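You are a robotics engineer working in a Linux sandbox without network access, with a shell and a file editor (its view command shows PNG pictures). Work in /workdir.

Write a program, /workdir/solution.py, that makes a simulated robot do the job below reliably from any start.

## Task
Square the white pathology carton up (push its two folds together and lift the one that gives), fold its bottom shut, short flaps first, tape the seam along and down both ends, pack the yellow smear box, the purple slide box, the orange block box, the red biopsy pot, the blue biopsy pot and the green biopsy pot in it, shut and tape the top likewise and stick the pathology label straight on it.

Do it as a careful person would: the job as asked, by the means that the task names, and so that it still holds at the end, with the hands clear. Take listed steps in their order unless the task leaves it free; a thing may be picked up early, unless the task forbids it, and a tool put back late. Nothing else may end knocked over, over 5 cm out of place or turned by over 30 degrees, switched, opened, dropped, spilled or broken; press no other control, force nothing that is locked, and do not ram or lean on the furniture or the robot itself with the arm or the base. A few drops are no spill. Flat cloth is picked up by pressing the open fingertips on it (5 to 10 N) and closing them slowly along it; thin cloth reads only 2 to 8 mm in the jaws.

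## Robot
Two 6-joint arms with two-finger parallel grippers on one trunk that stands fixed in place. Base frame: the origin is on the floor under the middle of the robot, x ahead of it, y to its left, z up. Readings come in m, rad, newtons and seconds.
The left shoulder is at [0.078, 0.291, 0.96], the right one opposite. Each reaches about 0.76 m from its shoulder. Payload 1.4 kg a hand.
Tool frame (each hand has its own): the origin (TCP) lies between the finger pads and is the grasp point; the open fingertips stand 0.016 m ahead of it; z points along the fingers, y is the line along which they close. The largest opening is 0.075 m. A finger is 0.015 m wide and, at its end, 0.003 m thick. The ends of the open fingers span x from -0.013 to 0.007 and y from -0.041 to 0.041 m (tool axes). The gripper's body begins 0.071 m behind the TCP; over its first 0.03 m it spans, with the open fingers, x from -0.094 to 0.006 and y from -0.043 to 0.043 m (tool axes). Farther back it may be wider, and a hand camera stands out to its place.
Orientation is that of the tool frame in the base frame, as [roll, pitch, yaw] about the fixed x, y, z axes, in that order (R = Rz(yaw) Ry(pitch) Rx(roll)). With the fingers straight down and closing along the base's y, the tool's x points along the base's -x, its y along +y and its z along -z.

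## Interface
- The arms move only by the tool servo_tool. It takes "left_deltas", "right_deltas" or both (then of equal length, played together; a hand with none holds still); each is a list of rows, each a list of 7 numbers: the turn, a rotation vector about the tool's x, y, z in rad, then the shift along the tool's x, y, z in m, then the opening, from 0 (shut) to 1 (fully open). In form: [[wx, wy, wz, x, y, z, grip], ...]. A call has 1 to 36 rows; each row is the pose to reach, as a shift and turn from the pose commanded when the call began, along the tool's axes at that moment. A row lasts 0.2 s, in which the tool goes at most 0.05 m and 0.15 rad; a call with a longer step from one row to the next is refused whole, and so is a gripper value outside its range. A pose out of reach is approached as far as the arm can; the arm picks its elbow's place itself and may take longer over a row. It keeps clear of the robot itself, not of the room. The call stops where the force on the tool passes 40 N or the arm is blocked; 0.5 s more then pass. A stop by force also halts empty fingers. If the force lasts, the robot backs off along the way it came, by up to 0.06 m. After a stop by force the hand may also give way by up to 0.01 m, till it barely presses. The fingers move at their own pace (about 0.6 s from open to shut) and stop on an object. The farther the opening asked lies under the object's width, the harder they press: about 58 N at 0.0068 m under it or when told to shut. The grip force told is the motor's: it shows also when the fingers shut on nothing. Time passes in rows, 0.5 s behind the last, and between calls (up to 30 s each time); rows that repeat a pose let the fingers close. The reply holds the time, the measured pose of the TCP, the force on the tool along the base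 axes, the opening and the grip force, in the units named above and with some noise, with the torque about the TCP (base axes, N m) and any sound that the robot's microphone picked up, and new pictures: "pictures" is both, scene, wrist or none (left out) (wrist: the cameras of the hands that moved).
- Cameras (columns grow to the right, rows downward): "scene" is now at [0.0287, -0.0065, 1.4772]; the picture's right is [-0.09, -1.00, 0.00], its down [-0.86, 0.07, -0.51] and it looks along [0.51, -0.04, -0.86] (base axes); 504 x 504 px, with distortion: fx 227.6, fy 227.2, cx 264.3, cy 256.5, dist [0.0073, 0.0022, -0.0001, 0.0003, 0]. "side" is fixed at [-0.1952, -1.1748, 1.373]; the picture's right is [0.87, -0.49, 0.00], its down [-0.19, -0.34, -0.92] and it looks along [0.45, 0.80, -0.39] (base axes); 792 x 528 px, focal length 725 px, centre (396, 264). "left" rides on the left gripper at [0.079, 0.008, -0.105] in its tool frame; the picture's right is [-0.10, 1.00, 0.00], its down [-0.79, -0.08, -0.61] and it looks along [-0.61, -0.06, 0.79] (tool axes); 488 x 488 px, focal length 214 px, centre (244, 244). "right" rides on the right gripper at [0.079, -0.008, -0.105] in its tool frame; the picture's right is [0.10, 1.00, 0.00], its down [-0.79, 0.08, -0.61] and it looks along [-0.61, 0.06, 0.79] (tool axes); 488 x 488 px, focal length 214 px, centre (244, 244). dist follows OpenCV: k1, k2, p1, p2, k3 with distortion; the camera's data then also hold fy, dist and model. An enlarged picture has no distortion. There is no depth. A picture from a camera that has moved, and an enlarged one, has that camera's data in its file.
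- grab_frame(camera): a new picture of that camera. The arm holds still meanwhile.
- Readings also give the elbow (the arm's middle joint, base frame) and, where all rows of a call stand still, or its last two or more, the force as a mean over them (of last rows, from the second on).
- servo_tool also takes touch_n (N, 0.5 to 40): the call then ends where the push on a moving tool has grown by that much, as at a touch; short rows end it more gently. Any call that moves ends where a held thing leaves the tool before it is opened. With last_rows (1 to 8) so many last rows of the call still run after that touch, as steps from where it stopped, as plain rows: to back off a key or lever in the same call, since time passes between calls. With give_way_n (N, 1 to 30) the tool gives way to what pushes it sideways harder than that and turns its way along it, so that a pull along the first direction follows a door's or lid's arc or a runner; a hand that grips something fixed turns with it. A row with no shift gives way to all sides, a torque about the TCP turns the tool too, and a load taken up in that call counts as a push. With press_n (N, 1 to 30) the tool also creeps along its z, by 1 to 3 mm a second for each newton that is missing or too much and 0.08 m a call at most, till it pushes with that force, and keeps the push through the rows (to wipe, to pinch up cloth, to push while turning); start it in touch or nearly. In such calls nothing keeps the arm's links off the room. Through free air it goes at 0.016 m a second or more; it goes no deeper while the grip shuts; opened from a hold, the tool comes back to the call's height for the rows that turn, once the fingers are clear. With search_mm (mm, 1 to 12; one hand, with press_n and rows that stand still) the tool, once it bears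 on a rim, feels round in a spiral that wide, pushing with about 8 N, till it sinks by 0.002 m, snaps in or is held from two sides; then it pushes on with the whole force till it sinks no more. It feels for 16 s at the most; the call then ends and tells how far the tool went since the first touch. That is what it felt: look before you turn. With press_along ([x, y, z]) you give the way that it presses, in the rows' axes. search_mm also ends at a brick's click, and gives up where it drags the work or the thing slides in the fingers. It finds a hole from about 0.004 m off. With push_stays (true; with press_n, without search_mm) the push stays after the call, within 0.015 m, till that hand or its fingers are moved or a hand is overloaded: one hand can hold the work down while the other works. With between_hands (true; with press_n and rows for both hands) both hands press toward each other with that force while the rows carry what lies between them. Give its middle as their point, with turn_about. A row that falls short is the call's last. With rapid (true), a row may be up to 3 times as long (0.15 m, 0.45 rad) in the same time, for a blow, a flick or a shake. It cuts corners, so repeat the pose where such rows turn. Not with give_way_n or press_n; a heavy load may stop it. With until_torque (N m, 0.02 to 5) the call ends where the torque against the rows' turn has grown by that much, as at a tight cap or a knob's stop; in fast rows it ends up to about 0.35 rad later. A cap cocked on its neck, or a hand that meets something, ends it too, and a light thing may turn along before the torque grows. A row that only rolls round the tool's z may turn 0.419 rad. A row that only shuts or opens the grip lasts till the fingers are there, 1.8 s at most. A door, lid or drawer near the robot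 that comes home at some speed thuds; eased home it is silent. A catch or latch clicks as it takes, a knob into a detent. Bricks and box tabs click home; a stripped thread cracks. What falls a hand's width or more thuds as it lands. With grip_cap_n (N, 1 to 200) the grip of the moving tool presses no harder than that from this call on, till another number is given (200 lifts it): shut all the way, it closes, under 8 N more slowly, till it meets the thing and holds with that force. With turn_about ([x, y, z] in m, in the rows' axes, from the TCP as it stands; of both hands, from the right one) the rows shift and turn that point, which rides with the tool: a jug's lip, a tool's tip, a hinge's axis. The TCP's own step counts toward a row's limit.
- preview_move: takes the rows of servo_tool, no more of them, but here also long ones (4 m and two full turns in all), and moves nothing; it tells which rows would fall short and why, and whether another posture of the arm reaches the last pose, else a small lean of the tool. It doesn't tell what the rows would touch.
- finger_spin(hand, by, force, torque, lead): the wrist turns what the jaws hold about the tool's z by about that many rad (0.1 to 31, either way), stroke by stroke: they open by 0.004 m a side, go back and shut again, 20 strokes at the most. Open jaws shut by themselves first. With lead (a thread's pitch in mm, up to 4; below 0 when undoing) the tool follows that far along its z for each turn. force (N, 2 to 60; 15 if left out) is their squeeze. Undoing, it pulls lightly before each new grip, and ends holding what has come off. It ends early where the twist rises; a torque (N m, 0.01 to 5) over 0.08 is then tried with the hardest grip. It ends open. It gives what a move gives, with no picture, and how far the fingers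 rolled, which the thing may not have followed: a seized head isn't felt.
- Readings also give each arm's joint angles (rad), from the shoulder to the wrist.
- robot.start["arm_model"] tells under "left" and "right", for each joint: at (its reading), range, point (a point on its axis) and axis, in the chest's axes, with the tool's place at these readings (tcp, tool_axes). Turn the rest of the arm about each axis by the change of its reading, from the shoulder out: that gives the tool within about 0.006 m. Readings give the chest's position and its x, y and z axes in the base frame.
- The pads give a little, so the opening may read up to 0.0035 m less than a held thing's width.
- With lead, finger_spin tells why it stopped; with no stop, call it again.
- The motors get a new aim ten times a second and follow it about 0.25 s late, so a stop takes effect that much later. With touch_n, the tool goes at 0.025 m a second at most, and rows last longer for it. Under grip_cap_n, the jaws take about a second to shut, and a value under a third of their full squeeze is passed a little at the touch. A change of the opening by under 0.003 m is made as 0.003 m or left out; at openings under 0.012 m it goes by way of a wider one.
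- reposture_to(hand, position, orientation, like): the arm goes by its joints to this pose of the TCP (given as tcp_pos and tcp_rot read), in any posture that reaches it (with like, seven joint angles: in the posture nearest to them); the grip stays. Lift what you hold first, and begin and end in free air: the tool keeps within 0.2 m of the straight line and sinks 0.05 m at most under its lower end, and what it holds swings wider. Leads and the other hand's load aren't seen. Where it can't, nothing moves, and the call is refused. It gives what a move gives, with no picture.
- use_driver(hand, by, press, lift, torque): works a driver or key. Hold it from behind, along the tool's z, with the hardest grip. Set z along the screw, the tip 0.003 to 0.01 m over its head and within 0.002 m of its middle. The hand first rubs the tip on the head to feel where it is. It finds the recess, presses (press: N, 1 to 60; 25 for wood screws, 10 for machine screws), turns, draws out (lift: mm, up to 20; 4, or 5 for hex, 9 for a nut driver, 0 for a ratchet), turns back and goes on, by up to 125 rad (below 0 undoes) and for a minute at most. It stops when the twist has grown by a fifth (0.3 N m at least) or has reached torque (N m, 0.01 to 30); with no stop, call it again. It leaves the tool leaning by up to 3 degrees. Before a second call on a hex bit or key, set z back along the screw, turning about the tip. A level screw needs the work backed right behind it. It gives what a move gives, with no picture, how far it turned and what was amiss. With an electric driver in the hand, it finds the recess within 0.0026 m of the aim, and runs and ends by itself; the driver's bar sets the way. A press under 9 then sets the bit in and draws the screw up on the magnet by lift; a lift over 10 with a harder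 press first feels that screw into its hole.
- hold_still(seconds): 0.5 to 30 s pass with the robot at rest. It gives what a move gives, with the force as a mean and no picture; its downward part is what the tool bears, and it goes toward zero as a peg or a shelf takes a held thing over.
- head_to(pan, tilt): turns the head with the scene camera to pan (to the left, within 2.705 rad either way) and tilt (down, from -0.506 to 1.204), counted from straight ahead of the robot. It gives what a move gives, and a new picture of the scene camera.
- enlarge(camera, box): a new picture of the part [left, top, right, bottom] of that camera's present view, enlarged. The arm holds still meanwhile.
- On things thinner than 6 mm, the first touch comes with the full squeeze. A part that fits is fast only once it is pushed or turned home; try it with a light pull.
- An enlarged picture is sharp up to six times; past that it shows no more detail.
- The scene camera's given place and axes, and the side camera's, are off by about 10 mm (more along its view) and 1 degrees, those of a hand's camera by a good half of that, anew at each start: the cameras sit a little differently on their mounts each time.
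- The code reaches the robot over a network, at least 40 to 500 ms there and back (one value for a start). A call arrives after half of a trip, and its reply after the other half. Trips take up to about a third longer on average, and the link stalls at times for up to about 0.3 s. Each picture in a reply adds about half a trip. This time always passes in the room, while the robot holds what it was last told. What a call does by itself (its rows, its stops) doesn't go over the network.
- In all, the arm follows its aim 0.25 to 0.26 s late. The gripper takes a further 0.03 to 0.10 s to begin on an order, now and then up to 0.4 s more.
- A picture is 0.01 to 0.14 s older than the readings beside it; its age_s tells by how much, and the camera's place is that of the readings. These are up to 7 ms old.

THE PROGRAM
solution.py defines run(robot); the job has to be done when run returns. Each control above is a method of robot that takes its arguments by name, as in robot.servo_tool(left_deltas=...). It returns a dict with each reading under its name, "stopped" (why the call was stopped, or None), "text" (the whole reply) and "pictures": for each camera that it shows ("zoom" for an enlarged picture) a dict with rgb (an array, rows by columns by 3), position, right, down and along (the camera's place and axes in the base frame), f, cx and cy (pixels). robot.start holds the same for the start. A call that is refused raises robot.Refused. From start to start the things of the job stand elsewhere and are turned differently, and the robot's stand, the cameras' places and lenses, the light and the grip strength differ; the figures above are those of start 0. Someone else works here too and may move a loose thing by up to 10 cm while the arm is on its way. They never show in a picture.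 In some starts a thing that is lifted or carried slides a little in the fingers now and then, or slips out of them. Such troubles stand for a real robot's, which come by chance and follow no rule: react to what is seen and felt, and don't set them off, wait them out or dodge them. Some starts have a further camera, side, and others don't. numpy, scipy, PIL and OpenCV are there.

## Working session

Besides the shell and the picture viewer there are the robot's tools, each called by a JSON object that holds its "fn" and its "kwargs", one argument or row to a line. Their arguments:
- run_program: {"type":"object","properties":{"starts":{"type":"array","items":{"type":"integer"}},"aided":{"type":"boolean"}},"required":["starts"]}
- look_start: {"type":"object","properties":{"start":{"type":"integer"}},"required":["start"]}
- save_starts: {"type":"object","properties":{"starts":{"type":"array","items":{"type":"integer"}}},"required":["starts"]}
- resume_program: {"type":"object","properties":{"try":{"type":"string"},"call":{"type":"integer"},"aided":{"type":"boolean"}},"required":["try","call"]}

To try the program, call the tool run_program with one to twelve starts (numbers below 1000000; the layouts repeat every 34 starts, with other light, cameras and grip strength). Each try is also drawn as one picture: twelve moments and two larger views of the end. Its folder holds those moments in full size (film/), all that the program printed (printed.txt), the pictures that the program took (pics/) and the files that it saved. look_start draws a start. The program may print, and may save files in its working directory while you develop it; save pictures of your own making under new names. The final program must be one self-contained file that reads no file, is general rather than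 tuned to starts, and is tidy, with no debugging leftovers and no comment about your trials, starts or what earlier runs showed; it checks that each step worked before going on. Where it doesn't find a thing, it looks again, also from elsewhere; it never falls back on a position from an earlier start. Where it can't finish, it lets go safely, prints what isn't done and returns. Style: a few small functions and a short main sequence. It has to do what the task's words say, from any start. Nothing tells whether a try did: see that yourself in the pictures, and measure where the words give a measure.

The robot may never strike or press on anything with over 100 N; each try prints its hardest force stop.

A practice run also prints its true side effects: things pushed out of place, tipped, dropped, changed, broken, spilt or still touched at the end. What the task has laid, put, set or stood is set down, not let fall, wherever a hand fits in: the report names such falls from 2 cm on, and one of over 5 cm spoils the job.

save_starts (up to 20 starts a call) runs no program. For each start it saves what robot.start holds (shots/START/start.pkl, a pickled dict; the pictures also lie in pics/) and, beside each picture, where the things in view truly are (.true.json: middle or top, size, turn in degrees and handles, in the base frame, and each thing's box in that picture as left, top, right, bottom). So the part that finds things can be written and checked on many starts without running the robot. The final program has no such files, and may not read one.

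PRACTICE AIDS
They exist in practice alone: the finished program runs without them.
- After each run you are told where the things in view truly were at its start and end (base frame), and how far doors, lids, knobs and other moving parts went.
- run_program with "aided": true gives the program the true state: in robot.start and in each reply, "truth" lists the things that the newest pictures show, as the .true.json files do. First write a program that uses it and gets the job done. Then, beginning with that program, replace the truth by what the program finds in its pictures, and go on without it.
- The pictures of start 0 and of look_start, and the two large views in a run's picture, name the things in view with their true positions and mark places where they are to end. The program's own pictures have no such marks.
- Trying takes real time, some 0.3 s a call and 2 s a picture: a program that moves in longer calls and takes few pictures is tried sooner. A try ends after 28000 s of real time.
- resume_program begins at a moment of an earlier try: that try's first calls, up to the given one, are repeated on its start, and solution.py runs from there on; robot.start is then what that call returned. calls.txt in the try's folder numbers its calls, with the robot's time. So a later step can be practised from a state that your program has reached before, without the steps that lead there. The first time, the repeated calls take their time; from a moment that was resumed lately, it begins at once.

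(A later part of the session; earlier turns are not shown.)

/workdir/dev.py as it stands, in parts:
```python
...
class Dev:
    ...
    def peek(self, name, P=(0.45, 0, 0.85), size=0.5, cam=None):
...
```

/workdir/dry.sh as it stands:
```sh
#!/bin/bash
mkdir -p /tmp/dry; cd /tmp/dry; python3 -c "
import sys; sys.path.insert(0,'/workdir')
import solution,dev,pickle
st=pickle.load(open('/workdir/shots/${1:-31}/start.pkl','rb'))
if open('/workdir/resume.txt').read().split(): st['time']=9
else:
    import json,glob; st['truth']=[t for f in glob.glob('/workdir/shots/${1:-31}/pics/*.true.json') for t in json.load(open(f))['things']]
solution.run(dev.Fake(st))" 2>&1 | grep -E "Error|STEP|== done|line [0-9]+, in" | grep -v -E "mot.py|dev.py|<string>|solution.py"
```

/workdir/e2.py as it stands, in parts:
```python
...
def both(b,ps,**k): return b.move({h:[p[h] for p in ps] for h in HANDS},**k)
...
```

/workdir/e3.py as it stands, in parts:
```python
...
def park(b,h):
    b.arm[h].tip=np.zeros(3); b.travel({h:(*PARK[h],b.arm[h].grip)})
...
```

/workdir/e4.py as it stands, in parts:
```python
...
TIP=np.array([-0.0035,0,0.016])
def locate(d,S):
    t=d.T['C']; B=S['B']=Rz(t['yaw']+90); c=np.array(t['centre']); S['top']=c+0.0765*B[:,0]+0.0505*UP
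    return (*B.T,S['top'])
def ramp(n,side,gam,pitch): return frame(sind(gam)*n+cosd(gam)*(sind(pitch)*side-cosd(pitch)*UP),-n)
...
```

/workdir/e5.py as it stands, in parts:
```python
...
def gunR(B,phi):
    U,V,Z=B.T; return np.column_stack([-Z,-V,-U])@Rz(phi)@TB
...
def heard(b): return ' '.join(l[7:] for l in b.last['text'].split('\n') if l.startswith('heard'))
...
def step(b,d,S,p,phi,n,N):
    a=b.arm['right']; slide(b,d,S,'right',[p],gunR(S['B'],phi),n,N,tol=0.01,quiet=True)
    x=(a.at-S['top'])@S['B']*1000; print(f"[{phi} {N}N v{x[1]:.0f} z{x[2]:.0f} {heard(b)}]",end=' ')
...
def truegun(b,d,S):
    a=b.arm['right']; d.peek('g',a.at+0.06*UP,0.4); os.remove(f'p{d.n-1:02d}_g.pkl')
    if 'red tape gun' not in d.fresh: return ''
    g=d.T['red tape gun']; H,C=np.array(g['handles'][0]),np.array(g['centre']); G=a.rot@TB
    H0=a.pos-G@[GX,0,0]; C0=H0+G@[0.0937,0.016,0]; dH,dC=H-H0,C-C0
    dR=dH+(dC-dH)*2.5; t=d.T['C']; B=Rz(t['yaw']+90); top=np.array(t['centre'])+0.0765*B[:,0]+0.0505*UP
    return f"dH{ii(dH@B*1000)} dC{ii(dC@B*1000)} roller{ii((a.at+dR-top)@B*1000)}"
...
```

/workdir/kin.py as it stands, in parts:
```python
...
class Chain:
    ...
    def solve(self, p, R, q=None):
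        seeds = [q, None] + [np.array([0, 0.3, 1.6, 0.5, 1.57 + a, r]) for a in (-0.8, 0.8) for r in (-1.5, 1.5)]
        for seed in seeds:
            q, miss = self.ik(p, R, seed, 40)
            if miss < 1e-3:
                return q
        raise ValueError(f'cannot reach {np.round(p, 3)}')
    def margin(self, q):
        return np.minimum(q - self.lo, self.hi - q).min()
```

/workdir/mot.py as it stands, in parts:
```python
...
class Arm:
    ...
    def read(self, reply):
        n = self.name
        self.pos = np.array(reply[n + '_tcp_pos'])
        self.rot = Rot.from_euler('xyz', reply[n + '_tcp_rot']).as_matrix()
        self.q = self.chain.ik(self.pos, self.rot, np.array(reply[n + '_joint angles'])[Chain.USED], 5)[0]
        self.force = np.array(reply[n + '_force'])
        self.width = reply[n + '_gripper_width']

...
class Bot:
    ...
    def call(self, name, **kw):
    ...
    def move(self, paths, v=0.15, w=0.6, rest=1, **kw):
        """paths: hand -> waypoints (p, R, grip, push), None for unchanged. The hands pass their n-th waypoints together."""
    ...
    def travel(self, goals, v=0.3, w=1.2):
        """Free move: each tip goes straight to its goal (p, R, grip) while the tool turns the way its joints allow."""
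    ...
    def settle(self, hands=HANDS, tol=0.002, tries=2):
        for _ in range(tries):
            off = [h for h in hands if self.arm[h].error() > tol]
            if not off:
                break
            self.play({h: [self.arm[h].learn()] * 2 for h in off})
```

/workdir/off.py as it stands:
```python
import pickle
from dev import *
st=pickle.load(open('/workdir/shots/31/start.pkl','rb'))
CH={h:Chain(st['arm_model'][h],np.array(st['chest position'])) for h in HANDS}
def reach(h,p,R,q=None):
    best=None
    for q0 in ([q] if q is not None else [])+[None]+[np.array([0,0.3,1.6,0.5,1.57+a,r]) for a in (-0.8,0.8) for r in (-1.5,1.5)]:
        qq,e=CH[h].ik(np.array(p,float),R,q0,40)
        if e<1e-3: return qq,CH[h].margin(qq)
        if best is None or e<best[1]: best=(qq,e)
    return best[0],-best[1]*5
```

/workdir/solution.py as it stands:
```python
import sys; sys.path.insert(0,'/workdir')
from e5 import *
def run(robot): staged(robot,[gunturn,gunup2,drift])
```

```bash
cd /workdir; cat e5.py use.sh body.py
```

```text
from e4 import *
ROLLER=np.array([0.2345,-0.034,0.002]); TB=np.diag([1.,-1,-1]); GX=0.04
def gunturn(b,d,S):
    a=b.arm['right']; a.tip=np.zeros(3)
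    d.grab('s','scene'); d.peek('g',[0.35,-0.38,0.77],0.5,'scene')
    g=d.T.get('red tape gun',{'handles':[[0.286,-0.384,0.769]],'yaw':-8}); H=np.array(g['handles'][0]); M=Rz(g['yaw']); S['gun0']=H,M; print(g)
    P=H+M@[0.03,0,0]
    b.travel({'right':(P+0.08*UP,M@DOWN,1)}); b.move({'right':[(P+0.03*UP,)]}); b.settle(['right']); b.go('right',P,v=0.06); b.settle(['right'])
    b.go('right',g=0,rest=4,grip_cap_n=200); a.load=(4.1,np.array([-0.087,0.01,0]))
    M1=Rz(62); P1=P+M@[0.06,0,0]-M1@[0.06,0,0]+[0,0.03,0]
    b.move({'right':[(P+0.03*UP,),(P1+0.03*UP,M1@DOWN),(P1+0.004*UP,)]},v=0.08); a.load=(0,np.zeros(3)); b.go('right',P1); b.go('right',g=0.8,rest=3)
    b.go('right',P1+0.07*UP)
    b.travel({'right':(P1+0.07*UP,M1@TB,0.8)})
    d.peek('put',P1+M1@[0.08,0,0],0.5,'scene'); d.T.setdefault('red tape gun',{'handles':[P1-M1@[0.03,0,0]],'yaw':62}); print(d.T['red tape gun'])
def gunup(b,d,S):
    a=b.arm['right']; g=d.T['red tape gun']
    M=Rz(g['yaw']); P=np.array(g['handles'][0])+M@[GX,0,0]; S['gun1']=P,M
    b.move({'right':[(P+0.03*UP,M@TB)]}); b.settle(['right']); b.go('right',P,v=0.06); b.settle(['right']); b.go('right',g=0,rest=4); a.load=(4.1,np.array([0.077,-0.01,0]))
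    b.go('right',P+0.12*UP,v=0.08)
    U,V,Z,top=locate(d,S)
    R=gunR(S['B'],0); tip=TB@(ROLLER-[GX,0,0])
    b.travel({'right':(top-0.17*V-0.04*Z-R@tip,R,0)},v=0.15,w=0.6); a.tip=tip; b.settle(['right']); rep(d,'ready',top-0.1*V+0.05*Z,0.6,['right']); print(d.T['red tape gun'])
def gunR(B,phi):
    U,V,Z=B.T; return np.column_stack([-Z,-V,-U])@Rz(phi)@TB
def tape1(b,d,S):
    U,V,Z,top=locate(d,S); h='right'; R=gunR(S['B'],0); E=top-0.112*V+0.003*Z; r=0.0125
    def snd():
        t=b.last['text']; print('   sound:',[l for l in t.split('\n') if 'sound' in l or 'hear' in l])
    b.move({h:[(E-(r+0.01)*V-0.05*Z,R)]},v=0.05); b.settle([h])
    b.move({h:[(E-r*V-0.05*Z,),(None,None,None,5*V)]},v=0.03,rest=4); snd(); rep(d,'touch',E,0.3,[h])
    b.move({h:[(E-r*V-0.02*Z,)]},v=0.03); snd(); rep(d,'up',E,0.3,[h])
    b.move({h:[(E+r*(-cosd(a)*V+sind(a)*Z),R,0,6*(cosd(a)*V-sind(a)*Z)) for a in (0,30,60,90)]},v=0.03); snd(); rep(d,'edge',E,0.3,[h])
    b.move({h:[(E+r*Z,R,0,-10*Z),(E+r*Z+0.08*V,)]},v=0.03); snd(); rep(d,'top',E,0.3,[h]); d.peek('top',E,0.3,'scene'); print(sorted(d.T))
def gunup(b,d,S):
    a=b.arm['right']; g=d.T['red tape gun']
    M=Rz(g['yaw']); P=np.array(g['handles'][0])+M@[GX,0,0]; S['gun1']=P,M
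    b.move({'right':[(P+0.03*UP,M@TB)]}); b.settle(['right']); b.go('right',P,v=0.06); b.settle(['right']); b.go('right',g=0,rest=4); a.load=(4.1,np.array([0.077,-0.01,0]))
    b.go('right',P+0.12*UP,v=0.08)
    U,V,Z,top=locate(d,S)
    R=gunR(S['B'],0); a.tip=TB@(ROLLER-[GX,0,0])
    b.travel({'right':(top-0.24*V+0.0*Z,R,0)},v=0.15,w=0.6); b.go('right',top-0.15*V-0.05*Z,v=0.08); b.settle(['right']); rep(d,'ready',top-0.1*V+0.05*Z,0.6,['right']); print(d.T['red tape gun'])
def stiffness(a):
    J=a.chain.jac(a.q); r=a.rot@a.tip
    Jt=J[:3]+np.cross(J[3:].T,r).T
    return np.linalg.inv(Jt/STIFF@Jt.T)
def heard(b): return ' '.join(l[7:] for l in b.last['text'].split('\n') if l.startswith('heard'))
def follow(b,d,S,h,path,tol=0.005,most=15):
    """path of (p,R,n,N): n into the surface"""
    a=b.arm[h]; B=S['B']; S.setdefault('drag',np.zeros(3))
    for p,R,n,N in path:
        side=B[:,0]; t=np.cross(side,n); F=np.column_stack([side,t,n])
        for k in range(4):
            b.move({h:[(p,R,0,F@S['drag']+N*n)]},v=0.04,rest=0)
            off=a.goal-a.at; f=a.push+stiffness(a)@off
            print('  ',ii((a.at-S['top'])@B*1000),'off',ii(off@F*1000),'f',np.round(f@F,1),'r',ii(np.degrees(logR(a.rot@a.R.T))@B),heard(b))
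            e=off@F; e[2]=0
            S['drag']=np.clip(S['drag']+0.7*(stiffness(a)@F@e)@F*[1,1,0],-most,most)
            if np.linalg.norm(e)<tol: break
def tape1(b,d,S):
    U,V,Z,top=locate(d,S); h='right'; R=gunR(S['B'],0); E=top-0.112*V+0.003*Z; r=0.0125
    follow(b,d,S,h,[(E-r*V-0.05*Z,R,V,N) for N in (0,3)]); rep(d,'touch',E,0.3)
    follow(b,d,S,h,[(E-r*V-z*Z,R,V,3) for z in (0.035,0.02,0.005)]); rep(d,'up',E,0.3); d.peek('up',E,0.25,'scene')
    follow(b,d,S,h,[(E+r*(-cosd(a)*V+sind(a)*Z),R,cosd(a)*V-sind(a)*Z,3) for a in (30,60,90)]); rep(d,'edge',E,0.3)
    follow(b,d,S,h,[(E+r*Z+v*V,R,-Z,5) for v in (0.015,0.03,0.05,0.07,0.09)]); rep(d,'top',E,0.3); d.peek('top',E,0.3,'scene')
def wiggle(b,d,S):
    a=b.arm['right']; print('leads',a.lead)
    U,V,Z=S['B'].T; b.go('right',a.goal-0.05*V)
    def test(h):
        a=b.arm[h]; q0=a.qd.copy(); out=[]
        for dq in (0.05,0.08,0.02,-0.05,-0.08,0):
            qc=q0+a.bend+dq*np.array([-1,1,1,1,1,1])
            b.play({h:[(*a.chain.fk(qc),a.grip)]*2}); print(dq,ii((qc-a.bend-a.q)*1000))
        print('bend',ii(a.bend*1000))
    test('right')
    a.restart(a.pos,a.rot); b.go('right',a.goal+0.03*Z-0.05*V,gunR(S['B'],40)); test('right')
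def probe(b,d,S):
    a=b.arm['right']
    for rows in ([[0,0,0,0,0,0,1]],[[0,0,0,0,0,0.9,1]],[[0,0,0,0.2,0,0.1,1]]):
        r=b.robot.preview_move(right_deltas=rows); print({k:v for k,v in r.items() if k!='pictures'})
    print(a.cp)
    r=b.call('hold_still',seconds=1)
    for h,a in b.arm.items():
        tau=a.chain.jac(a.q).T@np.r_[a.force,r[h+'_ft_torque']]
        print(h,ii(-tau/STIFF*1000),ii((a.qc-a.q)*1000))
def slide(b,d,S,h,pts,R,n,N,tol=0.006,v=0.04,quiet=False):
    """along a face, at the depth felt"""
    a=b.arm[h]; B=S['B']
    for p in pts:
        for k in range(2):
            b.move({h:[(p+n*((a.goal-p)@n),R,None,N*n)]},v=v,rest=0)
            off=a.goal-a.at
            if not quiet: print('  ',N,ii((a.at-S['top'])@B*1000),'off',ii(off@B*1000),'r',ii(np.degrees(logR(a.rot@a.R.T))@B),heard(b))
            a.learn(n)
            if abs((a.goal-p)@n+0.0125)>0.022: raise RuntimeError('lost the face')
            if np.linalg.norm(off-n*(off@n))<tol: break
def walltest(b,d,S):
    U,V,Z,top=locate(d,S); h='right'; a=b.arm[h]; E=top-0.112*V+0.003*Z; r=0.0125
    b.go('left',push=-20*Z); b.settle([h],tries=3); d.st('free',[h])
    for phi,NN in ((0,(3,6,9)),(-25,(3,6)),(-50,(3,6))):
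        R=gunR(S['B'],phi)
        b.move({h:[(E-(r+0.02)*V-0.055*Z,R,0,0*Z)]},v=0.08); b.settle([h]); d.st(f'phi {phi}',[h])
        b.move({h:[(E-(r+0.003)*V-0.055*Z,)]},v=0.03)
        z=0.055; got=False
        for N in NN:
            for dz in (0,0.014):
                z-=dz; slide(b,d,S,h,[E-z*Z],R,V,N); got|='rip' in heard(b)
            if got: break
        rep(d,'wall',E,0.3)
        if got: break
        b.move({h:[(a.goal,R,0,0*Z),(a.goal-0.02*V,)]})
    d.peek('wall',E,0.25,'scene')
def corner(b,d,S,h,E,ns,Rs,N,r=0.0125):
    """round an edge E; the roller's offset from the felt face is kept"""
    a=b.arm[h]
    for n,R in zip(ns,Rs):
        b.move({h:[(E-r*n,R,None,N*n)]},v=0.03,rest=0); off=a.goal-a.at
        print('  c',N,ii((a.at-S['top'])@S['B']*1000),'off',ii(off@S['B']*1000),heard(b))
def tape2(b,d,S):
    U,V,Z,top=locate(d,S); h='right'; a=b.arm[h]; E=top-0.112*V+0.003*Z; r=0.0125; B=S['B']
    slide(b,d,S,h,[E-0.008*Z],gunR(B,-25),V,6)
    p=a.goal
    b.move({h:[(p+0.012*Z,None,None,3*V),(p+0.022*Z,None,None,1*V),(p+0.028*Z+0.008*V,None,None,0*V),(p+0.027*Z+0.022*V,gunR(B,-20))]},v=0.03); d.st('over',[h]); print(heard(b)); rep(d,'over',E,0.3)
    for N in (3,8): slide(b,d,S,h,[top-0.105*V],gunR(B,-20),-Z,N)
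    for v,phi in ((-0.085,-15),(-0.06,-8),(-0.035,0)): slide(b,d,S,h,[top+v*V],gunR(B,phi),-Z,8)
    rep(d,'half',top,0.4)
    L=b.arm['left']; b.move({'left':[(None,None,None,0*Z),(L.goal+0.05*Z+0.03*V,)]}); b.travel({'left':([0.2,0.6,1.0],Rz(60)@Ry(-15)@DOWN,1)}); rep(d,'leftoff',top,0.4)
def tape3(b,d,S):
    U,V,Z,top=locate(d,S); h='right'; a=b.arm[h]; r=0.0125; B=S['B']
    for v,phi in ((-0.01,10),(0.02,20),(0.05,32),(0.08,44),(0.10,52)): slide(b,d,S,h,[top+v*V],gunR(B,phi),-Z,8)
    rep(d,'end',top+0.1*V,0.3); z=(a.at-top)@Z
    b.move({h:[(None,None,None,0*Z),(top+0.14*V+z*Z,gunR(B,58))]},v=0.03); print(heard(b)); rep(d,'past',top+0.1*V,0.3,[h])
    b.move({h:[(top+0.135*V-0.05*Z,)]},v=0.03); print(heard(b)); rep(d,'down',top+0.1*V,0.3,[h])
    for phi in (45,30,15):
        b.move({h:[(top+(0.135+(58-phi)*0.0005)*V-0.05*Z,gunR(B,phi))]},v=0.03,w=0.3); print(phi,heard(b)); rep(d,f'cut{phi}',top+0.1*V,0.3,[h])
        if 'snap' in heard(b): break
    b.move({h:[(a.goal+0.04*V+0.02*Z,)]},v=0.03); print(heard(b)); rep(d,'away',top+0.1*V,0.3,[h])
def step(b,d,S,p,phi,n,N):
    a=b.arm['right']; slide(b,d,S,'right',[p],gunR(S['B'],phi),n,N,tol=0.01,quiet=True)
    x=(a.at-S['top'])@S['B']*1000; print(f"[{phi} {N}N v{x[1]:.0f} z{x[2]:.0f} {heard(b)}]",end=' ')
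def lookwall(b,d,S):
    U,V,Z=S['B'].T; a=b.arm['right']; top=S['top']
    b.move({'right':[(None,None,None,0*Z),(a.goal+0.05*Z,)]}); print(heard(b)); b.go('right',top-0.25*V+0.06*Z,gunR(S['B'],0)); print(heard(b)); a.tip=np.zeros(3)
    b.travel({'right':(top-0.22*V+0.0*Z-0.06*U,frame(-Z+0.15*V+0.2*U,-V),0)},w=0.6); d.grab('wall','right')
def angtest(b,d,S):
    U,V,Z,top=locate(d,S); h='right'; a=b.arm[h]; r=0.0125; B=S['B']; top=S['top']=top-0.008*U; E=top-0.112*V+0.003*Z
    b.go('left',push=-20*Z); b.settle([h],tries=3)
    b.move({h:[(E-(r+0.02)*V-0.05*Z,gunR(B,-25),0,0*Z)]},v=0.08); b.settle([h]); b.move({h:[(E-(r+0.003)*V-0.05*Z,)]},v=0.03)
    for z in (50,50,40,30,20,10,0): step(b,d,S,E-z/1000*Z,-25,V,7)
    p=a.goal
    b.move({h:[(p+0.006*Z,None,None,4*V),(p+0.014*Z,None,None,1*V),(p+0.02*Z+0.008*V,None,None,0*V),(p+0.017*Z+0.022*V,gunR(B,-10))]},v=0.03); print(heard(b))
    for v,phi,N in ((-98,5,3),(-96,10,8),(-83,15,8),(-71,0,8),(-59,-10,8),(-47,-20,8),(-35,-30,8),(-25,-30,8)): step(b,d,S,top+v/1000*V,phi,-Z,N)
    rep(d,'top',top-0.05*V,0.3)
def rest_top(b,d,S):
    U,V,Z=S['B'].T; top=S['top']; h='right'; a=b.arm[h]; B=S['B']
    L=b.arm['left']; b.move({'left':[(None,None,None,0*Z),(L.goal+0.05*Z+0.03*V,)]}); b.travel({'left':([0.2,0.6,1.0],Rz(60)@Ry(-15)@DOWN,1)}); rep(d,'leftoff',top,0.4)
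    for v in range(0,100,20): step(b,d,S,top+v/1000*V,-20+v*0.2,-Z,8)
    rep(d,'end',top,0.4)
    for phi in (-30,-40,-50,-58):
        step(b,d,S,top+0.08*V,phi,-Z,5)
        if 'snap' in heard(b): break
    rep(d,'cut',top+0.05*V,0.3)
    b.move({h:[(None,None,None,0*Z),(a.goal+0.03*Z,)]}); print('lift',heard(b)); b.go(h,top-0.25*V+0.08*Z,gunR(B,0)); print('away',heard(b))
def gundown(b,d,S):
    a=b.arm['right']; P,M=S['gun1']; a.tip=np.zeros(3)
    b.travel({'right':(P+0.1*UP,M@TB,0)},v=0.15,w=0.6); b.go('right',P+0.02*UP); b.settle(['right']); b.go('right',P+0.003*UP,v=0.05); a.load=(0,np.zeros(3)); b.go('right',P); b.go('right',g=0.8,rest=3); b.go('right',P+0.1*UP)
def squeeze(b,d,S):
    park(b,'right'); d.peek('s',S['top'],0.5)
    U,V,Z,top=locate(d,S); c=top-0.045*Z
    for h in HANDS: b.arm[h].tip=TIP
    def at(dv,dz,F,gam=45,pitch=28): return {h:(c+s*(0.114+dv)*V+dz*Z,ramp(-s*V,U,gam,pitch),1,-s*F*V) for h,s in ENDS}
    b.travel({h:p[:3] for h,p in at(0.04,0.07,0,45,45).items()}); both(b,[at(0.02,0,0)]); b.settle()
    both(b,[at(0,0,0),at(0,0,6)],v=0.03); both(b,[at(0,0.025,6)],v=0.03); rep(d,'lift',top,0.5,HANDS)
    both(b,[at(0,0,6),at(0,0,0),at(0.03,0,0)],v=0.05)
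def truegun(b,d,S):
    a=b.arm['right']; d.peek('g',a.at+0.06*UP,0.4); os.remove(f'p{d.n-1:02d}_g.pkl')
    if 'red tape gun' not in d.fresh: return ''
    g=d.T['red tape gun']; H,C=np.array(g['handles'][0]),np.array(g['centre']); G=a.rot@TB
    H0=a.pos-G@[GX,0,0]; C0=H0+G@[0.0937,0.016,0]; dH,dC=H-H0,C-C0
    dR=dH+(dC-dH)*2.5; t=d.T['C']; B=Rz(t['yaw']+90); top=np.array(t['centre'])+0.0765*B[:,0]+0.0505*UP
    return f"dH{ii(dH@B*1000)} dC{ii(dC@B*1000)} roller{ii((a.at+dR-top)@B*1000)}"
def gunup2(b,d,S):
    a=b.arm['right']; g=d.T['red tape gun']
    M=Rz(g['yaw']); P=np.array(g['handles'][0])+M@[GX,0,0]; S['gun1']=P,M
    b.move({'right':[(P+0.03*UP,M@TB)]}); b.settle(['right'],tries=3); b.go('right',P,v=0.06); b.settle(['right']); b.go('right',g=0,rest=4); a.load=(4.1,np.array([0.077,-0.01,0]))
    a.tip=TB@(ROLLER-[GX,0,0]); print('table',truegun(b,d,S))
    b.go('right',a.goal+0.12*UP,v=0.08); print('lift',truegun(b,d,S))
    U,V,Z,top=locate(d,S)
    b.travel({'right':(top-0.24*V+0.0*Z,gunR(S['B'],-25),0)},v=0.15,w=0.6); b.go('right',top-0.15*V-0.05*Z,v=0.08); b.settle(['right']); print('ready',truegun(b,d,S))
def drift(b,d,S):
    U,V,Z,top=locate(d,S); h='right'; a=b.arm[h]; r=0.0125; B=S['B']; top=S['top']=top-0.008*U; E=top-0.112*V+0.003*Z
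    b.go('left',push=-20*Z); b.move({h:[(E-(r+0.003)*V-0.05*Z,)]},v=0.03)
    for z in (50,40,30,20,10,0):
        step(b,d,S,E-z/1000*Z,-25,V,7)
        if z in (50,0): print(truegun(b,d,S))
    p=a.goal
    b.move({h:[(p+0.006*Z,None,None,4*V),(p+0.014*Z,None,None,1*V),(p+0.02*Z+0.008*V,None,None,0*V),(p+0.017*Z+0.022*V,)]},v=0.03); print(heard(b),truegun(b,d,S))
    for v,N in ((-98,3),(-96,8),(-75,8),(-50,8),(-25,8)): step(b,d,S,top+v/1000*V,-25,-Z,N); print(truegun(b,d,S))
    L=b.arm['left']; b.move({'left':[(None,None,None,0*Z),(L.goal+0.05*Z+0.03*V,)]}); b.travel({'left':([0.2,0.6,1.0],Rz(60)@Ry(-15)@DOWN,1)}); print(truegun(b,d,S))
    for v,phi in ((0,-25),(25,-25),(25,0),(50,0),(50,25),(75,25),(75,50),(95,50)): step(b,d,S,top+v/1000*V,phi,-Z,8); print(truegun(b,d,S))
#!/bin/bash
# use.sh module "stage,stage" ["runs/NNN_startS stage"|-] [start]: write dev stub, set resume, dry-run
cat > /workdir/solution.py <<F
import sys; sys.path.insert(0,'/workdir')
from $1 import *
def run(robot): staged(robot,[$2])
F
if [ "$3" = "-" ]; then : > /workdir/resume.txt; elif [ -n "$3" ]; then echo "$3" > /workdir/resume.txt; fi
cat /workdir/resume.txt; /workdir/dry.sh $4
from off import *
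def capsules(h,q,grip=1.0):
    """list of (name,a,b,r)"""
    p,R,pts,axes=CH[h].links(q); T=lambda *v:p+R@np.array(v)
    w=0.0375*grip; sy=0.008 if h=='left' else -0.008
    c=[('upper',pts[1],pts[2],0.04),('fore',pts[2],pts[3],0.045),('wrist',pts[3],pts[4],0.05),('hand',pts[4],T(-0.044,0,-0.10),0.036),
       ('body',T(-0.075,-0.025,-0.085),T(-0.075,0.025,-0.085),0.022),('body',T(-0.015,-0.025,-0.085),T(-0.015,0.025,-0.085),0.022),
       ('cam',T(0.085,sy,-0.108),T(0.085,sy,-0.108),0.022),('stalk',T(0.085,sy,-0.108),T(-0.01,sy,-0.14),0.009)]
    for s in (-1,1):
        c+=[('finger',T(-0.003,s*(w+0.002),0.01),T(-0.006,s*(w+0.012),-0.06),0.011),('finger',T(-0.006,s*(w+0.002),0.008),T(-0.045,s*(w+0.012),-0.035),0.011),('finger',T(-0.045,s*(w+0.012),-0.035),T(-0.082,s*(w+0.012),-0.058),0.013)]
    return c
def balls(caps):
    P=[];r=[];n=[]
    for name,a,b,rad in caps:
        k=max(1,int(np.ceil(np.linalg.norm(b-a)/(0.8*rad))))+1
        P+=list(np.linspace(a,b,k)); r+=[rad]*k; n+=[name]*k
    return np.array(P),np.array(r),n
def gap(c1,c2):
    P,r,n=balls(c1); Q,s,m=balls(c2)
    D=np.linalg.norm(P[:,None]-Q[None],axis=2)-r[:,None]-s[None]; i,j=np.unravel_index(D.argmin(),D.shape)
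    return D[i,j],n[i]+'-'+m[j]
def guncaps(p,G):
    """p: gun origin"""
    T=lambda *v:p+G@np.array(v)
    c=[('handle',T(-0.05,0,0),T(0.07,0,0),0.016),('roller',T(0.2345,-0.034,-0.02),T(0.2345,-0.034,0.02),0.013),('plate',T(0.06,0,-0.028),T(0.23,-0.03,-0.028),0.006)]
    for a in range(0,360,45): c.append(('roll',T(0.126+0.04*cosd(a),0.025+0.04*sind(a),-0.016),T(0.126+0.04*cosd(a),0.025+0.04*sind(a),0.016),0.015))
    return c
if __name__=='__main__':
    import cv2
    print(CH['right'].links(np.array([0,0.3,1.6,0.5,1.57,0]))[2])
    b,d,S=pickle.load(open('runs/055_start31/ck_gunup.pkl','rb')); pic=pickle.load(open('runs/055_start31/p00_ready.pkl','rb'))
    out=[]
    for pic,qs in ((pic,{h:b.arm[h].q for h in HANDS}),(st['pictures']['side'],{h:np.array(st[h+'_joint angles'])[Chain.USED] for h in HANDS})):
        im=pic['rgb'].copy()
        for h in HANDS:
            P,r,n=balls(capsules(h,qs[h],0.7))
            for uv,rr,z in zip(project(pic,P),r,(P-pic['position'])@pic['along']): cv2.circle(im,tuple(int(x) for x in uv),int(rr*pic['f']/z),(255,255,0),1)
        out.append(im)
    out[1]=cv2.resize(out[1][:330,200:695],(792,528))
    Image.fromarray(np.hstack(out)).save('v/a.png')
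```

{"fn": "resume_program", "kwargs": {
  "try": "runs/054_start31",
  "call": 165,
  "aided": true
}}

```text
start 31: the program crashed; ended at 334 s after 26 calls; force stops 0; side effects: lab carton back bottom is still touched; lab carton front bottom is still touched; lab gun is still touched; picture: runs/064_start31/film.png
truly, at the start (base frame, m): white pathology carton middle [0.418, -0.034, 0.742], turned -77.0 degrees; yellow smear box middle [0.347, 0.215, 0.755], turned 24.0 degrees; white pathology carton inside top [0.375, -0.044, 0.818], turned -77.0 degrees; purple slide box middle [0.283, 0.373, 0.759], turned 25.0 degrees; orange block box middle [0.315, 0.294, 0.761], turned 18.0 degrees; red biopsy pot middle [0.371, 0.408, 0.765], turned 22.0 degrees; blue biopsy pot middle [0.403, 0.33, 0.765], turned 22.0 degrees; green biopsy pot middle [0.435, 0.251, 0.765], turned 22.0 degrees; pathology label middle [0.34, -0.571, 0.815], turned -72.0 degrees; specimen tray middle [0.352, 0.309, 0.746], turned 22.0 degrees; white pathology carton left bottom flap middle [0.328, -0.019, 0.748], turned to 0.0 degrees (shut 90.0, open 0.0); white pathology carton front bottom flap middle [0.332, -0.054, 0.742], turned to 0.0 degrees (shut 90.0, open 0.0); white pathology carton left wall middle [0.41, 0.0, 0.748], turned to 2.0 degrees (shut 90.0, open 0.0); white pathology carton back bottom flap middle [0.366, -0.2, 0.751], turned to 0.0 degrees (shut 90.0, open 0.0); white pathology carton back wall middle [0.453, -0.18, 0.751], turned to 178.0 degrees (shut 90.0, open 0.0); white pathology carton left top flap middle [0.493, 0.02, 0.748], turned to 0.0 degrees (shut 90.0, open 0.0)
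truly, at the end (base frame, m): white pathology carton middle [0.373, -0.034, 0.866], turned -66.0 degrees; yellow smear box middle [0.347, 0.215, 0.755], turned 24.0 degrees; white pathology carton inside top [0.444, -0.003, 0.911], turned -66.0 degrees; purple slide box middle [0.283, 0.373, 0.759], turned 25.0 degrees; orange block box middle [0.315, 0.294, 0.761], turned 18.0 degrees; red biopsy pot middle [0.371, 0.408, 0.765], turned 22.0 degrees; blue biopsy pot middle [0.403, 0.33, 0.765], turned 22.0 degrees; green biopsy pot middle [0.435, 0.251, 0.765], turned 22.0 degrees; pathology label middle [0.34, -0.571, 0.815], turned -72.0 degrees; white pathology carton left bottom flap middle [0.414, 0.061, 0.908], turned to 97.5 degrees (shut 90.0, open 0.0); white pathology carton left wall middle [0.4, 0.096, 0.866], turned to 87.6 degrees (shut 90.0, open 0.0); red tape gun middle [0.506, -0.182, 1.031], turned 118.0 degrees; white pathology carton front bottom flap middle [0.408, -0.019, 0.917], turned to 90.4 degrees (shut 90.0, open 0.0); white pathology carton back bottom flap middle [0.481, 0.007, 0.917], turned to 90.5 degrees (shut 90.0, open 0.0); white pathology carton back wall middle [0.516, 0.022, 0.866], turned to 92.4 degrees (shut 90.0, open 0.0); white pathology carton right bottom flap middle [0.476, -0.073, 0.91], turned to 95.3 degrees (shut 90.0, open 0.0)
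truly, parts that move: white pathology carton left bottom flap turns from 90 (shut) to 0 (open) degrees: 0 at the start, 0 to 97.5 on the way, 97.5 at the end; white pathology carton front bottom flap turns from 90 (shut) to 0 (open) degrees: 0 at the start, 0 to 90.4 on the way, 90.4 at the end; white pathology carton left wall turns from 90 (shut) to 0 (open) degrees: 2 at the start, 2 to 87.6 on the way, 87.6 at the end; white pathology carton back bottom flap turns from 90 (shut) to 0 (open) degrees: 0 at the start, 0 to 90.5 on the way, 90.5 at the end; white pathology carton back wall turns from 90 (shut) to 0 (open) degrees: 178 at the start, 92.4 to 178 on the way, 92.4 at the end; white pathology carton left top flap turns from 90 (shut) to 0 (open) degrees: 0 at the start, 0 to 0 on the way, 0 at the end; white pathology carton right bottom flap turns from 90 (shut) to 0 (open) degrees: 95.2 at the start, 95.2 to 95.3 on the way, 95.3 at the end
table dH[1 0 2] dC[2 -2 1] roller[-70 -250 -145]
lift dH[-1 -1 0] dC[1 -3 0] roller[-70 -249 -29]
ready dH[-7 -2 0] dC[-3 -1 1] roller[4 -151 -48]
== done gunup2 call 182 t 321.8
[-25 7N v-125 z-45 rip] dH[-7 -5 0] dC[-3 -6 0] roller[-6 -132 -45]
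[-25 7N v-124 z-42 ] [-25 7N v-124 z-31 rip] [-25 7N v-124 z-18 ] [-25 7N v-124 z-7 rip] Traceback (most recent call last):
  File "<frozen runpy>", line 203, in _run_module_as_main
  File "<frozen runpy>", line 88, in _run_code
  File "solution.py", line 3, in run
    def run(robot): staged(robot,[gunturn,gunup2,drift])
                    ~~~~~~^^^^^^^^^^^^^^^^^^^^^^^^^^^^^^
  File "/workdir/dev.py", line 70, in staged
    f(b, d, S)
    ~^^^^^^^^^
  File "/workdir/e5.py", line 193, in drift
    step(b,d,S,E-z/1000*Z,-25,V,7)
    ~~~~^^^^^^^^^^^^^^^^^^^^^^^^^^
  File "/workdir/e5.py", line 138, in step
    a=b.arm['right']; slide(b,d,S,'right',[p],gunR(S['B'],phi),n,N,tol=0.01,quiet=True)
                      ~~~~~^^^^^^^^^^^^^^^^^^^^^^^^^^^^^^^^^^^^^^^^^^^^^^^^^^^^^^^^^^^^
  File "/workdir/e5.py", line 94, in slide
    if abs((a.goal-p)@n+0.0125)>0.022: raise RuntimeError('lost the face')
                                       ^^^^^^^^^^^^^^^^^^^^^^^^^^^^^^^^^^^
RuntimeError: lost the face
```

```bash
cd /workdir; python - <<'E'
s=open('e5.py').read()
s=s.replace("""    for z in (50,40,30,20,10,0):
        step(b,d,S,E-z/1000*Z,-25,V,7)
        if z in (50,0): print(truegun(b,d,S))
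    p=a.goal
    b.move({h:[(p+0.006*Z,None,None,4*V),(p+0.014*Z,None,None,1*V),(p+0.02*Z+0.008*V,None,None,0*V),(p+0.017*Z+0.022*V,)]},v=0.03); print(heard(b),truegun(b,d,S))""","""    for z in (50,40,30,20,10):
        step(b,d,S,E-z/1000*Z,-25,V,7)
        if z in (50,10): print(truegun(b,d,S))
    p=a.goal+0.008*Z
    b.move({h:[(p+0.002*Z,None,None,4*V),(p+0.012*Z,None,None,1*V),(p+0.02*Z+0.008*V,None,None,0*V),(p+0.017*Z+0.022*V,)]},v=0.03); print(heard(b),truegun(b,d,S))""")
open('e5.py','w').write(s)
E
./use.sh e5 "gunturn,gunup2,drift" "runs/064_start31 gunup2" | tail -3; tail -12 runs/064_start31/calls.txt
```

```text
runs/064_start31 gunup2
== done drift call 223 t 321.8
180 320.6 s servo_tool
181 321.8 s servo_tool
182 322.0 s enlarge
183 323.6 s servo_tool
184 325.6 s servo_tool
185 327.1 s servo_tool
186 327.4 s enlarge
187 328.9 s servo_tool
188 330.1 s servo_tool
189 331.3 s servo_tool
190 332.5 s servo_tool
191 333.6 s servo_tool
```

{"fn": "resume_program", "kwargs": {
  "try": "runs/064_start31",
  "call": 182,
  "aided": true
}}

```text
start 31: the program ran to its end; ended at 379 s after 47 calls; force stops 0; side effects: lab gun is still touched; picture: runs/065_start31/film.png
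truly, at the start (base frame, m): white pathology carton middle [0.418, -0.034, 0.742], turned -77.0 degrees; yellow smear box middle [0.347, 0.215, 0.755], turned 24.0 degrees; white pathology carton inside top [0.375, -0.044, 0.818], turned -77.0 degrees; purple slide box middle [0.283, 0.373, 0.759], turned 25.0 degrees; orange block box middle [0.315, 0.294, 0.761], turned 18.0 degrees; red biopsy pot middle [0.371, 0.408, 0.765], turned 22.0 degrees; blue biopsy pot middle [0.403, 0.33, 0.765], turned 22.0 degrees; green biopsy pot middle [0.435, 0.251, 0.765], turned 22.0 degrees; pathology label middle [0.34, -0.571, 0.815], turned -72.0 degrees; specimen tray middle [0.352, 0.309, 0.746], turned 22.0 degrees; white pathology carton left bottom flap middle [0.328, -0.019, 0.748], turned to 0.0 degrees (shut 90.0, open 0.0); white pathology carton front bottom flap middle [0.332, -0.054, 0.742], turned to 0.0 degrees (shut 90.0, open 0.0); white pathology carton left wall middle [0.41, 0.0, 0.748], turned to 2.0 degrees (shut 90.0, open 0.0); white pathology carton back bottom flap middle [0.366, -0.2, 0.751], turned to 0.0 degrees (shut 90.0, open 0.0); white pathology carton back wall middle [0.453, -0.18, 0.751], turned to 178.0 degrees (shut 90.0, open 0.0); white pathology carton left top flap middle [0.493, 0.02, 0.748], turned to 0.0 degrees (shut 90.0, open 0.0)
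truly, at the end (base frame, m): white pathology carton middle [0.369, -0.036, 0.866], turned -66.0 degrees; yellow smear box middle [0.347, 0.215, 0.755], turned 24.0 degrees; white pathology carton inside top [0.439, -0.005, 0.911], turned -66.0 degrees; purple slide box middle [0.283, 0.373, 0.759], turned 25.0 degrees; orange block box middle [0.315, 0.294, 0.761], turned 18.0 degrees; red biopsy pot middle [0.371, 0.408, 0.765], turned 22.0 degrees; blue biopsy pot middle [0.403, 0.33, 0.765], turned 22.0 degrees; green biopsy pot middle [0.435, 0.251, 0.765], turned 22.0 degrees; pathology label middle [0.34, -0.571, 0.815], turned -72.0 degrees; red tape gun middle [0.372, 0.157, 1.06], turned -60.0 degrees; white pathology carton left bottom flap middle [0.41, 0.059, 0.908], turned to 97.5 degrees (shut 90.0, open 0.0); white pathology carton left wall middle [0.396, 0.094, 0.866], turned to 87.6 degrees (shut 90.0, open 0.0); white pathology carton front bottom flap middle [0.404, -0.021, 0.917], turned to 90.5 degrees (shut 90.0, open 0.0); white pathology carton back bottom flap middle [0.477, 0.005, 0.917], turned to 90.4 degrees (shut 90.0, open 0.0); white pathology carton left top flap middle [0.396, 0.094, 0.782], turned to 0.0 degrees (shut 90.0, open 0.0); white pathology carton back wall middle [0.512, 0.02, 0.866], turned to 92.4 degrees (shut 90.0, open 0.0)
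truly, parts that move: white pathology carton left bottom flap turns from 90 (shut) to 0 (open) degrees: 0 at the start, 0 to 97.5 on the way, 97.5 at the end; white pathology carton front bottom flap turns from 90 (shut) to 0 (open) degrees: 0 at the start, 0 to 90.5 on the way, 90.5 at the end; white pathology carton left wall turns from 90 (shut) to 0 (open) degrees: 2 at the start, 2 to 87.6 on the way, 87.6 at the end; white pathology carton back bottom flap turns from 90 (shut) to 0 (open) degrees: 0 at the start, 0 to 90.5 on the way, 90.4 at the end; white pathology carton back wall turns from 90 (shut) to 0 (open) degrees: 178 at the start, 92.4 to 178 on the way, 92.4 at the end; white pathology carton left top flap turns from 90 (shut) to 0 (open) degrees: 0 at the start, 0 to 0 on the way, 0 at the end; white pathology carton right bottom flap turns from 90 (shut) to 0 (open) degrees: 95.2 at the start, 95.2 to 95.2 on the way, 95.2 at the end; white pathology carton right wall turns from 90 (shut) to 0 (open) degrees: 87.6 at the start, 87.6 to 87.6 on the way, 87.6 at the end
[-25 7N v-125 z-45 rip] dH[-7 -5 1] dC[-3 -6 1] roller[-6 -132 -44]
[-25 7N v-124 z-42 ] [-25 7N v-124 z-32 rip] [-25 7N v-124 z-16 rip] [-25 7N v-124 z-10 ] dH[-7 -4 0] dC[-3 -5 0] roller[-7 -131 -12]
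 dH[-6 0 0] dC[-2 -1 -1] roller[0 -101 33]
[-25 3N v-97 z19 ] dH[-6 -1 -1] dC[-2 -2 0] roller[-7 -100 19]
[-25 8N v-103 z11 rip] dH[-6 -2 1] dC[-1 -1 2] roller[-9 -103 13]
[-25 8N v-73 z11 rip] dH[-6 -2 2] dC[-2 -2 1] roller[-6 -75 12]
[-25 8N v-57 z11 ] dH[-5 -1 1] dC[-1 -2 2] roller[-3 -60 13]
[-25 8N v-21 z12 rip] dH[-5 -2 2] dC[-1 -2 1] roller[-4 -23 13]
dH[-5 -2 1] dC[0 -2 2] roller[1 -20 14]
[-25 8N v2 z12 rip] dH[-5 -2 1] dC[1 -2 2] roller[-1 2 14]
[-25 8N v22 z12 rip] dH[-4 -2 1] dC[1 -2 1] roller[2 21 14]
[0 8N v24 z14 rip] dH[-3 3 1] dC[3 2 0] roller[5 26 14]
[0 8N v47 z15 ] dH[-2 0 0] dC[4 -2 0] roller[9 43 16]
[25 8N v49 z17 rip] dH[-2 4 -2] dC[6 3 -2] roller[10 50 16]
[25 8N v71 z17 ] dH[0 1 -3] dC[7 -1 -2] roller[12 68 16]
[50 8N v80 z17 ] dH[1 5 -5] dC[9 4 -3] roller[16 82 18]
[50 8N v100 z19 rip] dH[2 2 -8] dC[10 1 -5] roller[15 99 18]
== done drift call 229 t 378.4
```

```bash
cd /workdir
cat >> e5.py <<'E'
def offtop(b,d,S):
    U,V,Z=S['B'].T; top=S['top']; h='right'; a=b.arm[h]; B=S['B']
    b.move({h:[(None,None,None,0*Z),(a.goal+0.03*Z,)]}); print('lift',heard(b)); rep(d,'lift',top,0.5)
    for k in range(3):
        b.go(h,a.goal+0.04*Z-0.01*V,gunR(B,40-15*k),v=0.05); print(heard(b)); rep(d,'up',top,0.5)
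    b.go(h,top-0.25*V+0.1*Z,gunR(B,0)); print('away',heard(b))
E
./use.sh e5 "drift,offtop,gundown,squeeze" "runs/065_start31 drift" | tail -3
```

```text
ValueError: cannot reach [ 0.501 -0.161  0.948]
== done offtop call 238 t 378.4
== done gundown call 245 t 378.4
```

```bash
cd /workdir; cat off.py; cat > /tmp/t.py <<'E'
import sys; sys.path.insert(0,'/workdir')
from e5 import *
from off import *
B=Rz(24); U,V,Z=B.T; top=np.array([0.439,-0.005,0.917]); c=top-0.045*Z
for h,s in ENDS:
  for dv,dz in ((0.04,0.07),(0,0),(0,0.03)):
    out=[]
    for gam in (35,45,55,65):
      for pitch in (10,20,30,45):
        R=ramp(-s*V,U,gam,pitch); p=c+s*(0.114+dv)*V+dz*Z-R@TIP
        try: q=CH[h].solve(p,R); out.append(f'{gam}/{pitch}:{CH[h].margin(q):.2f}')
        except ValueError: pass
    print(h,dv,dz,' '.join(out))
E
python /tmp/t.py
```

```text
import pickle
from dev import *
st=pickle.load(open('/workdir/shots/31/start.pkl','rb'))
CH={h:Chain(st['arm_model'][h],np.array(st['chest position'])) for h in HANDS}
def reach(h,p,R,q=None):
    best=None
    for q0 in ([q] if q is not None else [])+[None]+[np.array([0,0.3,1.6,0.5,1.57+a,r]) for a in (-0.8,0.8) for r in (-1.5,1.5)]:
        qq,e=CH[h].ik(np.array(p,float),R,q0,40)
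        if e<1e-3: return qq,CH[h].margin(qq)
        if best is None or e<best[1]: best=(qq,e)
    return best[0],-best[1]*5
left 0.04 0.07 35/10:0.96 35/20:0.83 35/30:0.70 35/45:0.52 45/10:0.81 45/20:0.69 45/30:0.57 45/45:0.39 55/10:0.66 55/20:0.55 55/30:0.44 55/45:0.28 65/10:0.52 65/20:0.43 65/30:0.34 65/45:0.20
left 0 0 35/10:0.87 35/20:0.75 35/30:0.64 35/45:0.49 45/10:0.71 45/20:0.60 45/30:0.49 45/45:0.35 55/10:0.56 55/20:0.47 55/30:0.37 55/45:0.25 65/10:0.44 65/20:0.36 65/30:0.28 65/45:0.19
left 0 0.03 35/10:0.94 35/20:0.82 35/30:0.71 35/45:0.54 45/10:0.78 45/20:0.67 45/30:0.56 45/45:0.40 55/10:0.63 55/20:0.53 55/30:0.43 55/45:0.29 65/10:0.49 65/20:0.41 65/30:0.33 65/45:0.22
right 0.04 0.07 35/10:0.07 35/20:0.17 35/30:0.16 35/45:0.17 45/20:0.02 45/30:0.00
right 0 0 35/10:0.29 35/20:0.29 35/30:0.28 35/45:0.30 45/10:0.17 45/20:0.15 45/30:0.14 45/45:0.15 55/10:0.01
right 0 0.03 35/10:0.29 35/20:0.29 35/30:0.28 35/45:0.30 45/10:0.17 45/20:0.15 45/30:0.14 45/45:0.15 55/10:0.01
```

```bash
cd /workdir; cat >> e5.py <<'E'
def squeeze(b,d,S):
    park(b,'right'); d.peek('s',S['top'],0.5)
    U,V,Z,top=locate(d,S); c=top-0.035*Z
    for h in HANDS: b.arm[h].tip=np.array([0.003,0,0.016])
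    def at(dv,dz,F,gam=25,pitch=15): return {h:(c+s*(0.114+dv)*V+dz*Z,ramp(-s*V,U,gam,pitch)@Rz(180),1,-s*F*V) for h,s in ENDS}
    b.travel({h:p[:3] for h,p in at(0.06,0.07,0,25,35).items()}); both(b,[at(0.02,0,0)]); b.settle()
    for F in (6,12):
        both(b,[at(0,0,0),at(0,0,F)],v=0.03); both(b,[at(0,0.025,F,pitch=22)],v=0.03); rep(d,'lift',top,0.5,HANDS)
        b.call('hold_still',seconds=3); rep(d,'wait',top,0.5)
        both(b,[at(0,0,F),at(0,0,0),at(0.02,0,0)],v=0.05)
    both(b,[at(0.06,0.07,0,25,35)])
E
./use.sh e5 "drift,offtop,gundown,squeeze" "runs/065_start31 drift" | tail -3
```

```text
ValueError: cannot reach [0.357 0.16  0.962]
== done offtop call 238 t 378.4
== done gundown call 245 t 378.4
```

```bash
cd /workdir; python - <<'E'
s=open('e5.py').read()
s=s.replace("""    def at(dv,dz,F,gam=25,pitch=15): return {h:(c+s*(0.114+dv)*V+dz*Z,ramp(-s*V,U,gam,pitch)@Rz(180),1,-s*F*V) for h,s in ENDS}""","""    b.arm['left'].tip=np.array([-0.01,0,0.016])
    def at(dv,dz,F,gam=25,pitch=15): return {h:(c+s*(0.114+dv)*V+dz*Z,ramp(-s*V,U,gam,pitch)@Rz(180) if s<0 else ramp(-s*V,U,60,pitch-10),1,-s*F*V) for h,s in ENDS}""")
open('e5.py','w').write(s)
E
./use.sh e5 "drift,offtop,gundown,squeeze" "runs/065_start31 drift" | tail -3
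```

```text
== done offtop call 238 t 378.4
== done gundown call 245 t 378.4
== done squeeze call 264 t 378.4
```

{"fn": "resume_program", "kwargs": {
  "try": "runs/065_start31",
  "call": 229,
  "aided": true
}}

```text
start 31: the program ran to its end; ended at 448 s after 39 calls; force stops 0; side effects: none; picture: runs/066_start31/film.png
truly, at the start (base frame, m): white pathology carton middle [0.418, -0.034, 0.742], turned -77.0 degrees; yellow smear box middle [0.347, 0.215, 0.755], turned 24.0 degrees; white pathology carton inside top [0.375, -0.044, 0.818], turned -77.0 degrees; purple slide box middle [0.283, 0.373, 0.759], turned 25.0 degrees; orange block box middle [0.315, 0.294, 0.761], turned 18.0 degrees; red biopsy pot middle [0.371, 0.408, 0.765], turned 22.0 degrees; blue biopsy pot middle [0.403, 0.33, 0.765], turned 22.0 degrees; green biopsy pot middle [0.435, 0.251, 0.765], turned 22.0 degrees; pathology label middle [0.34, -0.571, 0.815], turned -72.0 degrees; specimen tray middle [0.352, 0.309, 0.746], turned 22.0 degrees; white pathology carton left bottom flap middle [0.328, -0.019, 0.748], turned to 0.0 degrees (shut 90.0, open 0.0); white pathology carton front bottom flap middle [0.332, -0.054, 0.742], turned to 0.0 degrees (shut 90.0, open 0.0); white pathology carton left wall middle [0.41, 0.0, 0.748], turned to 2.0 degrees (shut 90.0, open 0.0); white pathology carton back bottom flap middle [0.366, -0.2, 0.751], turned to 0.0 degrees (shut 90.0, open 0.0); white pathology carton back wall middle [0.453, -0.18, 0.751], turned to 178.0 degrees (shut 90.0, open 0.0); white pathology carton left top flap middle [0.493, 0.02, 0.748], turned to 0.0 degrees (shut 90.0, open 0.0)
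truly, at the end (base frame, m): white pathology carton middle [0.369, -0.033, 0.866], turned -65.0 degrees; yellow smear box middle [0.347, 0.215, 0.755], turned 24.0 degrees; white pathology carton inside top [0.438, 0.0, 0.911], turned -65.0 degrees; purple slide box middle [0.283, 0.373, 0.759], turned 25.0 degrees; orange block box middle [0.315, 0.294, 0.761], turned 18.0 degrees; red biopsy pot middle [0.371, 0.408, 0.765], turned 22.0 degrees; blue biopsy pot middle [0.403, 0.33, 0.765], turned 22.0 degrees; green biopsy pot middle [0.435, 0.251, 0.765], turned 22.0 degrees; pathology label middle [0.34, -0.571, 0.815], turned -72.0 degrees; white pathology carton left wall middle [0.392, 0.099, 0.866], turned to 87.6 degrees (shut 90.0, open 0.0); white pathology carton left bottom flap middle [0.407, 0.064, 0.908], turned to 97.4 degrees (shut 90.0, open 0.0); white pathology carton right wall middle [0.487, -0.104, 0.866], turned to 87.6 degrees (shut 90.0, open 0.0); white pathology carton right bottom flap middle [0.472, -0.069, 0.91], turned to 95.1 degrees (shut 90.0, open 0.0); white pathology carton left top flap middle [0.392, 0.099, 0.782], turned to 0.0 degrees (shut 90.0, open 0.0); white pathology carton front bottom flap middle [0.403, -0.016, 0.917], turned to 90.5 degrees (shut 90.0, open 0.0); white pathology carton back bottom flap middle [0.476, 0.011, 0.917], turned to 90.4 degrees (shut 90.0, open 0.0)
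truly, parts that move: white pathology carton left bottom flap turns from 90 (shut) to 0 (open) degrees: 0 at the start, 0 to 97.5 on the way, 97.4 at the end; white pathology carton front bottom flap turns from 90 (shut) to 0 (open) degrees: 0 at the start, 0 to 90.5 on the way, 90.5 at the end; white pathology carton left wall turns from 90 (shut) to 0 (open) degrees: 2 at the start, 2 to 87.6 on the way, 87.6 at the end; white pathology carton back bottom flap turns from 90 (shut) to 0 (open) degrees: 0 at the start, 0 to 90.5 on the way, 90.4 at the end; white pathology carton back wall turns from 90 (shut) to 0 (open) degrees: 178 at the start, 92.4 to 178 on the way, 92.4 at the end; white pathology carton left top flap turns from 90 (shut) to 0 (open) degrees: 0 at the start, 0 to 0 on the way, 0 at the end; white pathology carton right bottom flap turns from 90 (shut) to 0 (open) degrees: 95.2 at the start, 95.1 to 95.2 on the way, 95.1 at the end; white pathology carton right wall turns from 90 (shut) to 0 (open) degrees: 87.6 at the start, 87.6 to 87.6 on the way, 87.6 at the end
lift 
    lift bbf=90 bw=92 fbf=90 lbf=98 ltf=0 lw=88 [0.369, -0.036, 0.866] -66.0 90

    up bbf=90 bw=92 fbf=90 lbf=98 lw=88 rbf=95 [0.369, -0.036, 0.866] -66.0 90
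snap
    up bbf=90 bw=92 fbf=90 lbf=98 lw=88 rbf=95 [0.369, -0.036, 0.866] -66.0 90

    up bbf=90 fbf=90 lbf=98 lw=88 rbf=95 [0.369, -0.036, 0.866] -66.0 90
away 
== done offtop call 238 t 392.4
== done gundown call 247 t 408.2
lift | l [393 94 910] e[0 -6 4] r[0 -1 -1] F[1 -3 2] | r [479 -107 900] e[-6 3 -6] r[0 1 1] F[-2 4 2] 
    lift bbf=90 fbf=90 lbf=98 ltf=0 lw=88 rbf=95 rw=88 [0.367, -0.035, 0.866] -64.0 90
    wait bbf=90 fbf=90 lbf=98 ltf=0 lw=88 rbf=95 rw=88 [0.367, -0.034, 0.866] -64.0 90
lift | l [393 91 913] e[1 -8 7] r[-1 -1 -3] F[4 -8 1] | r [478 -105 901] e[-7 4 -6] r[0 0 3] F[-4 10 2] 
    lift bbf=90 fbf=90 lbf=97 ltf=0 lw=88 rbf=95 rw=88 [0.368, -0.035, 0.867] -65.0 90
    wait bbf=90 fbf=90 lbf=97 ltf=0 lw=88 rbf=95 rw=88 [0.368, -0.035, 0.866] -65.0 90
== done squeeze call 268 t 447.7
```

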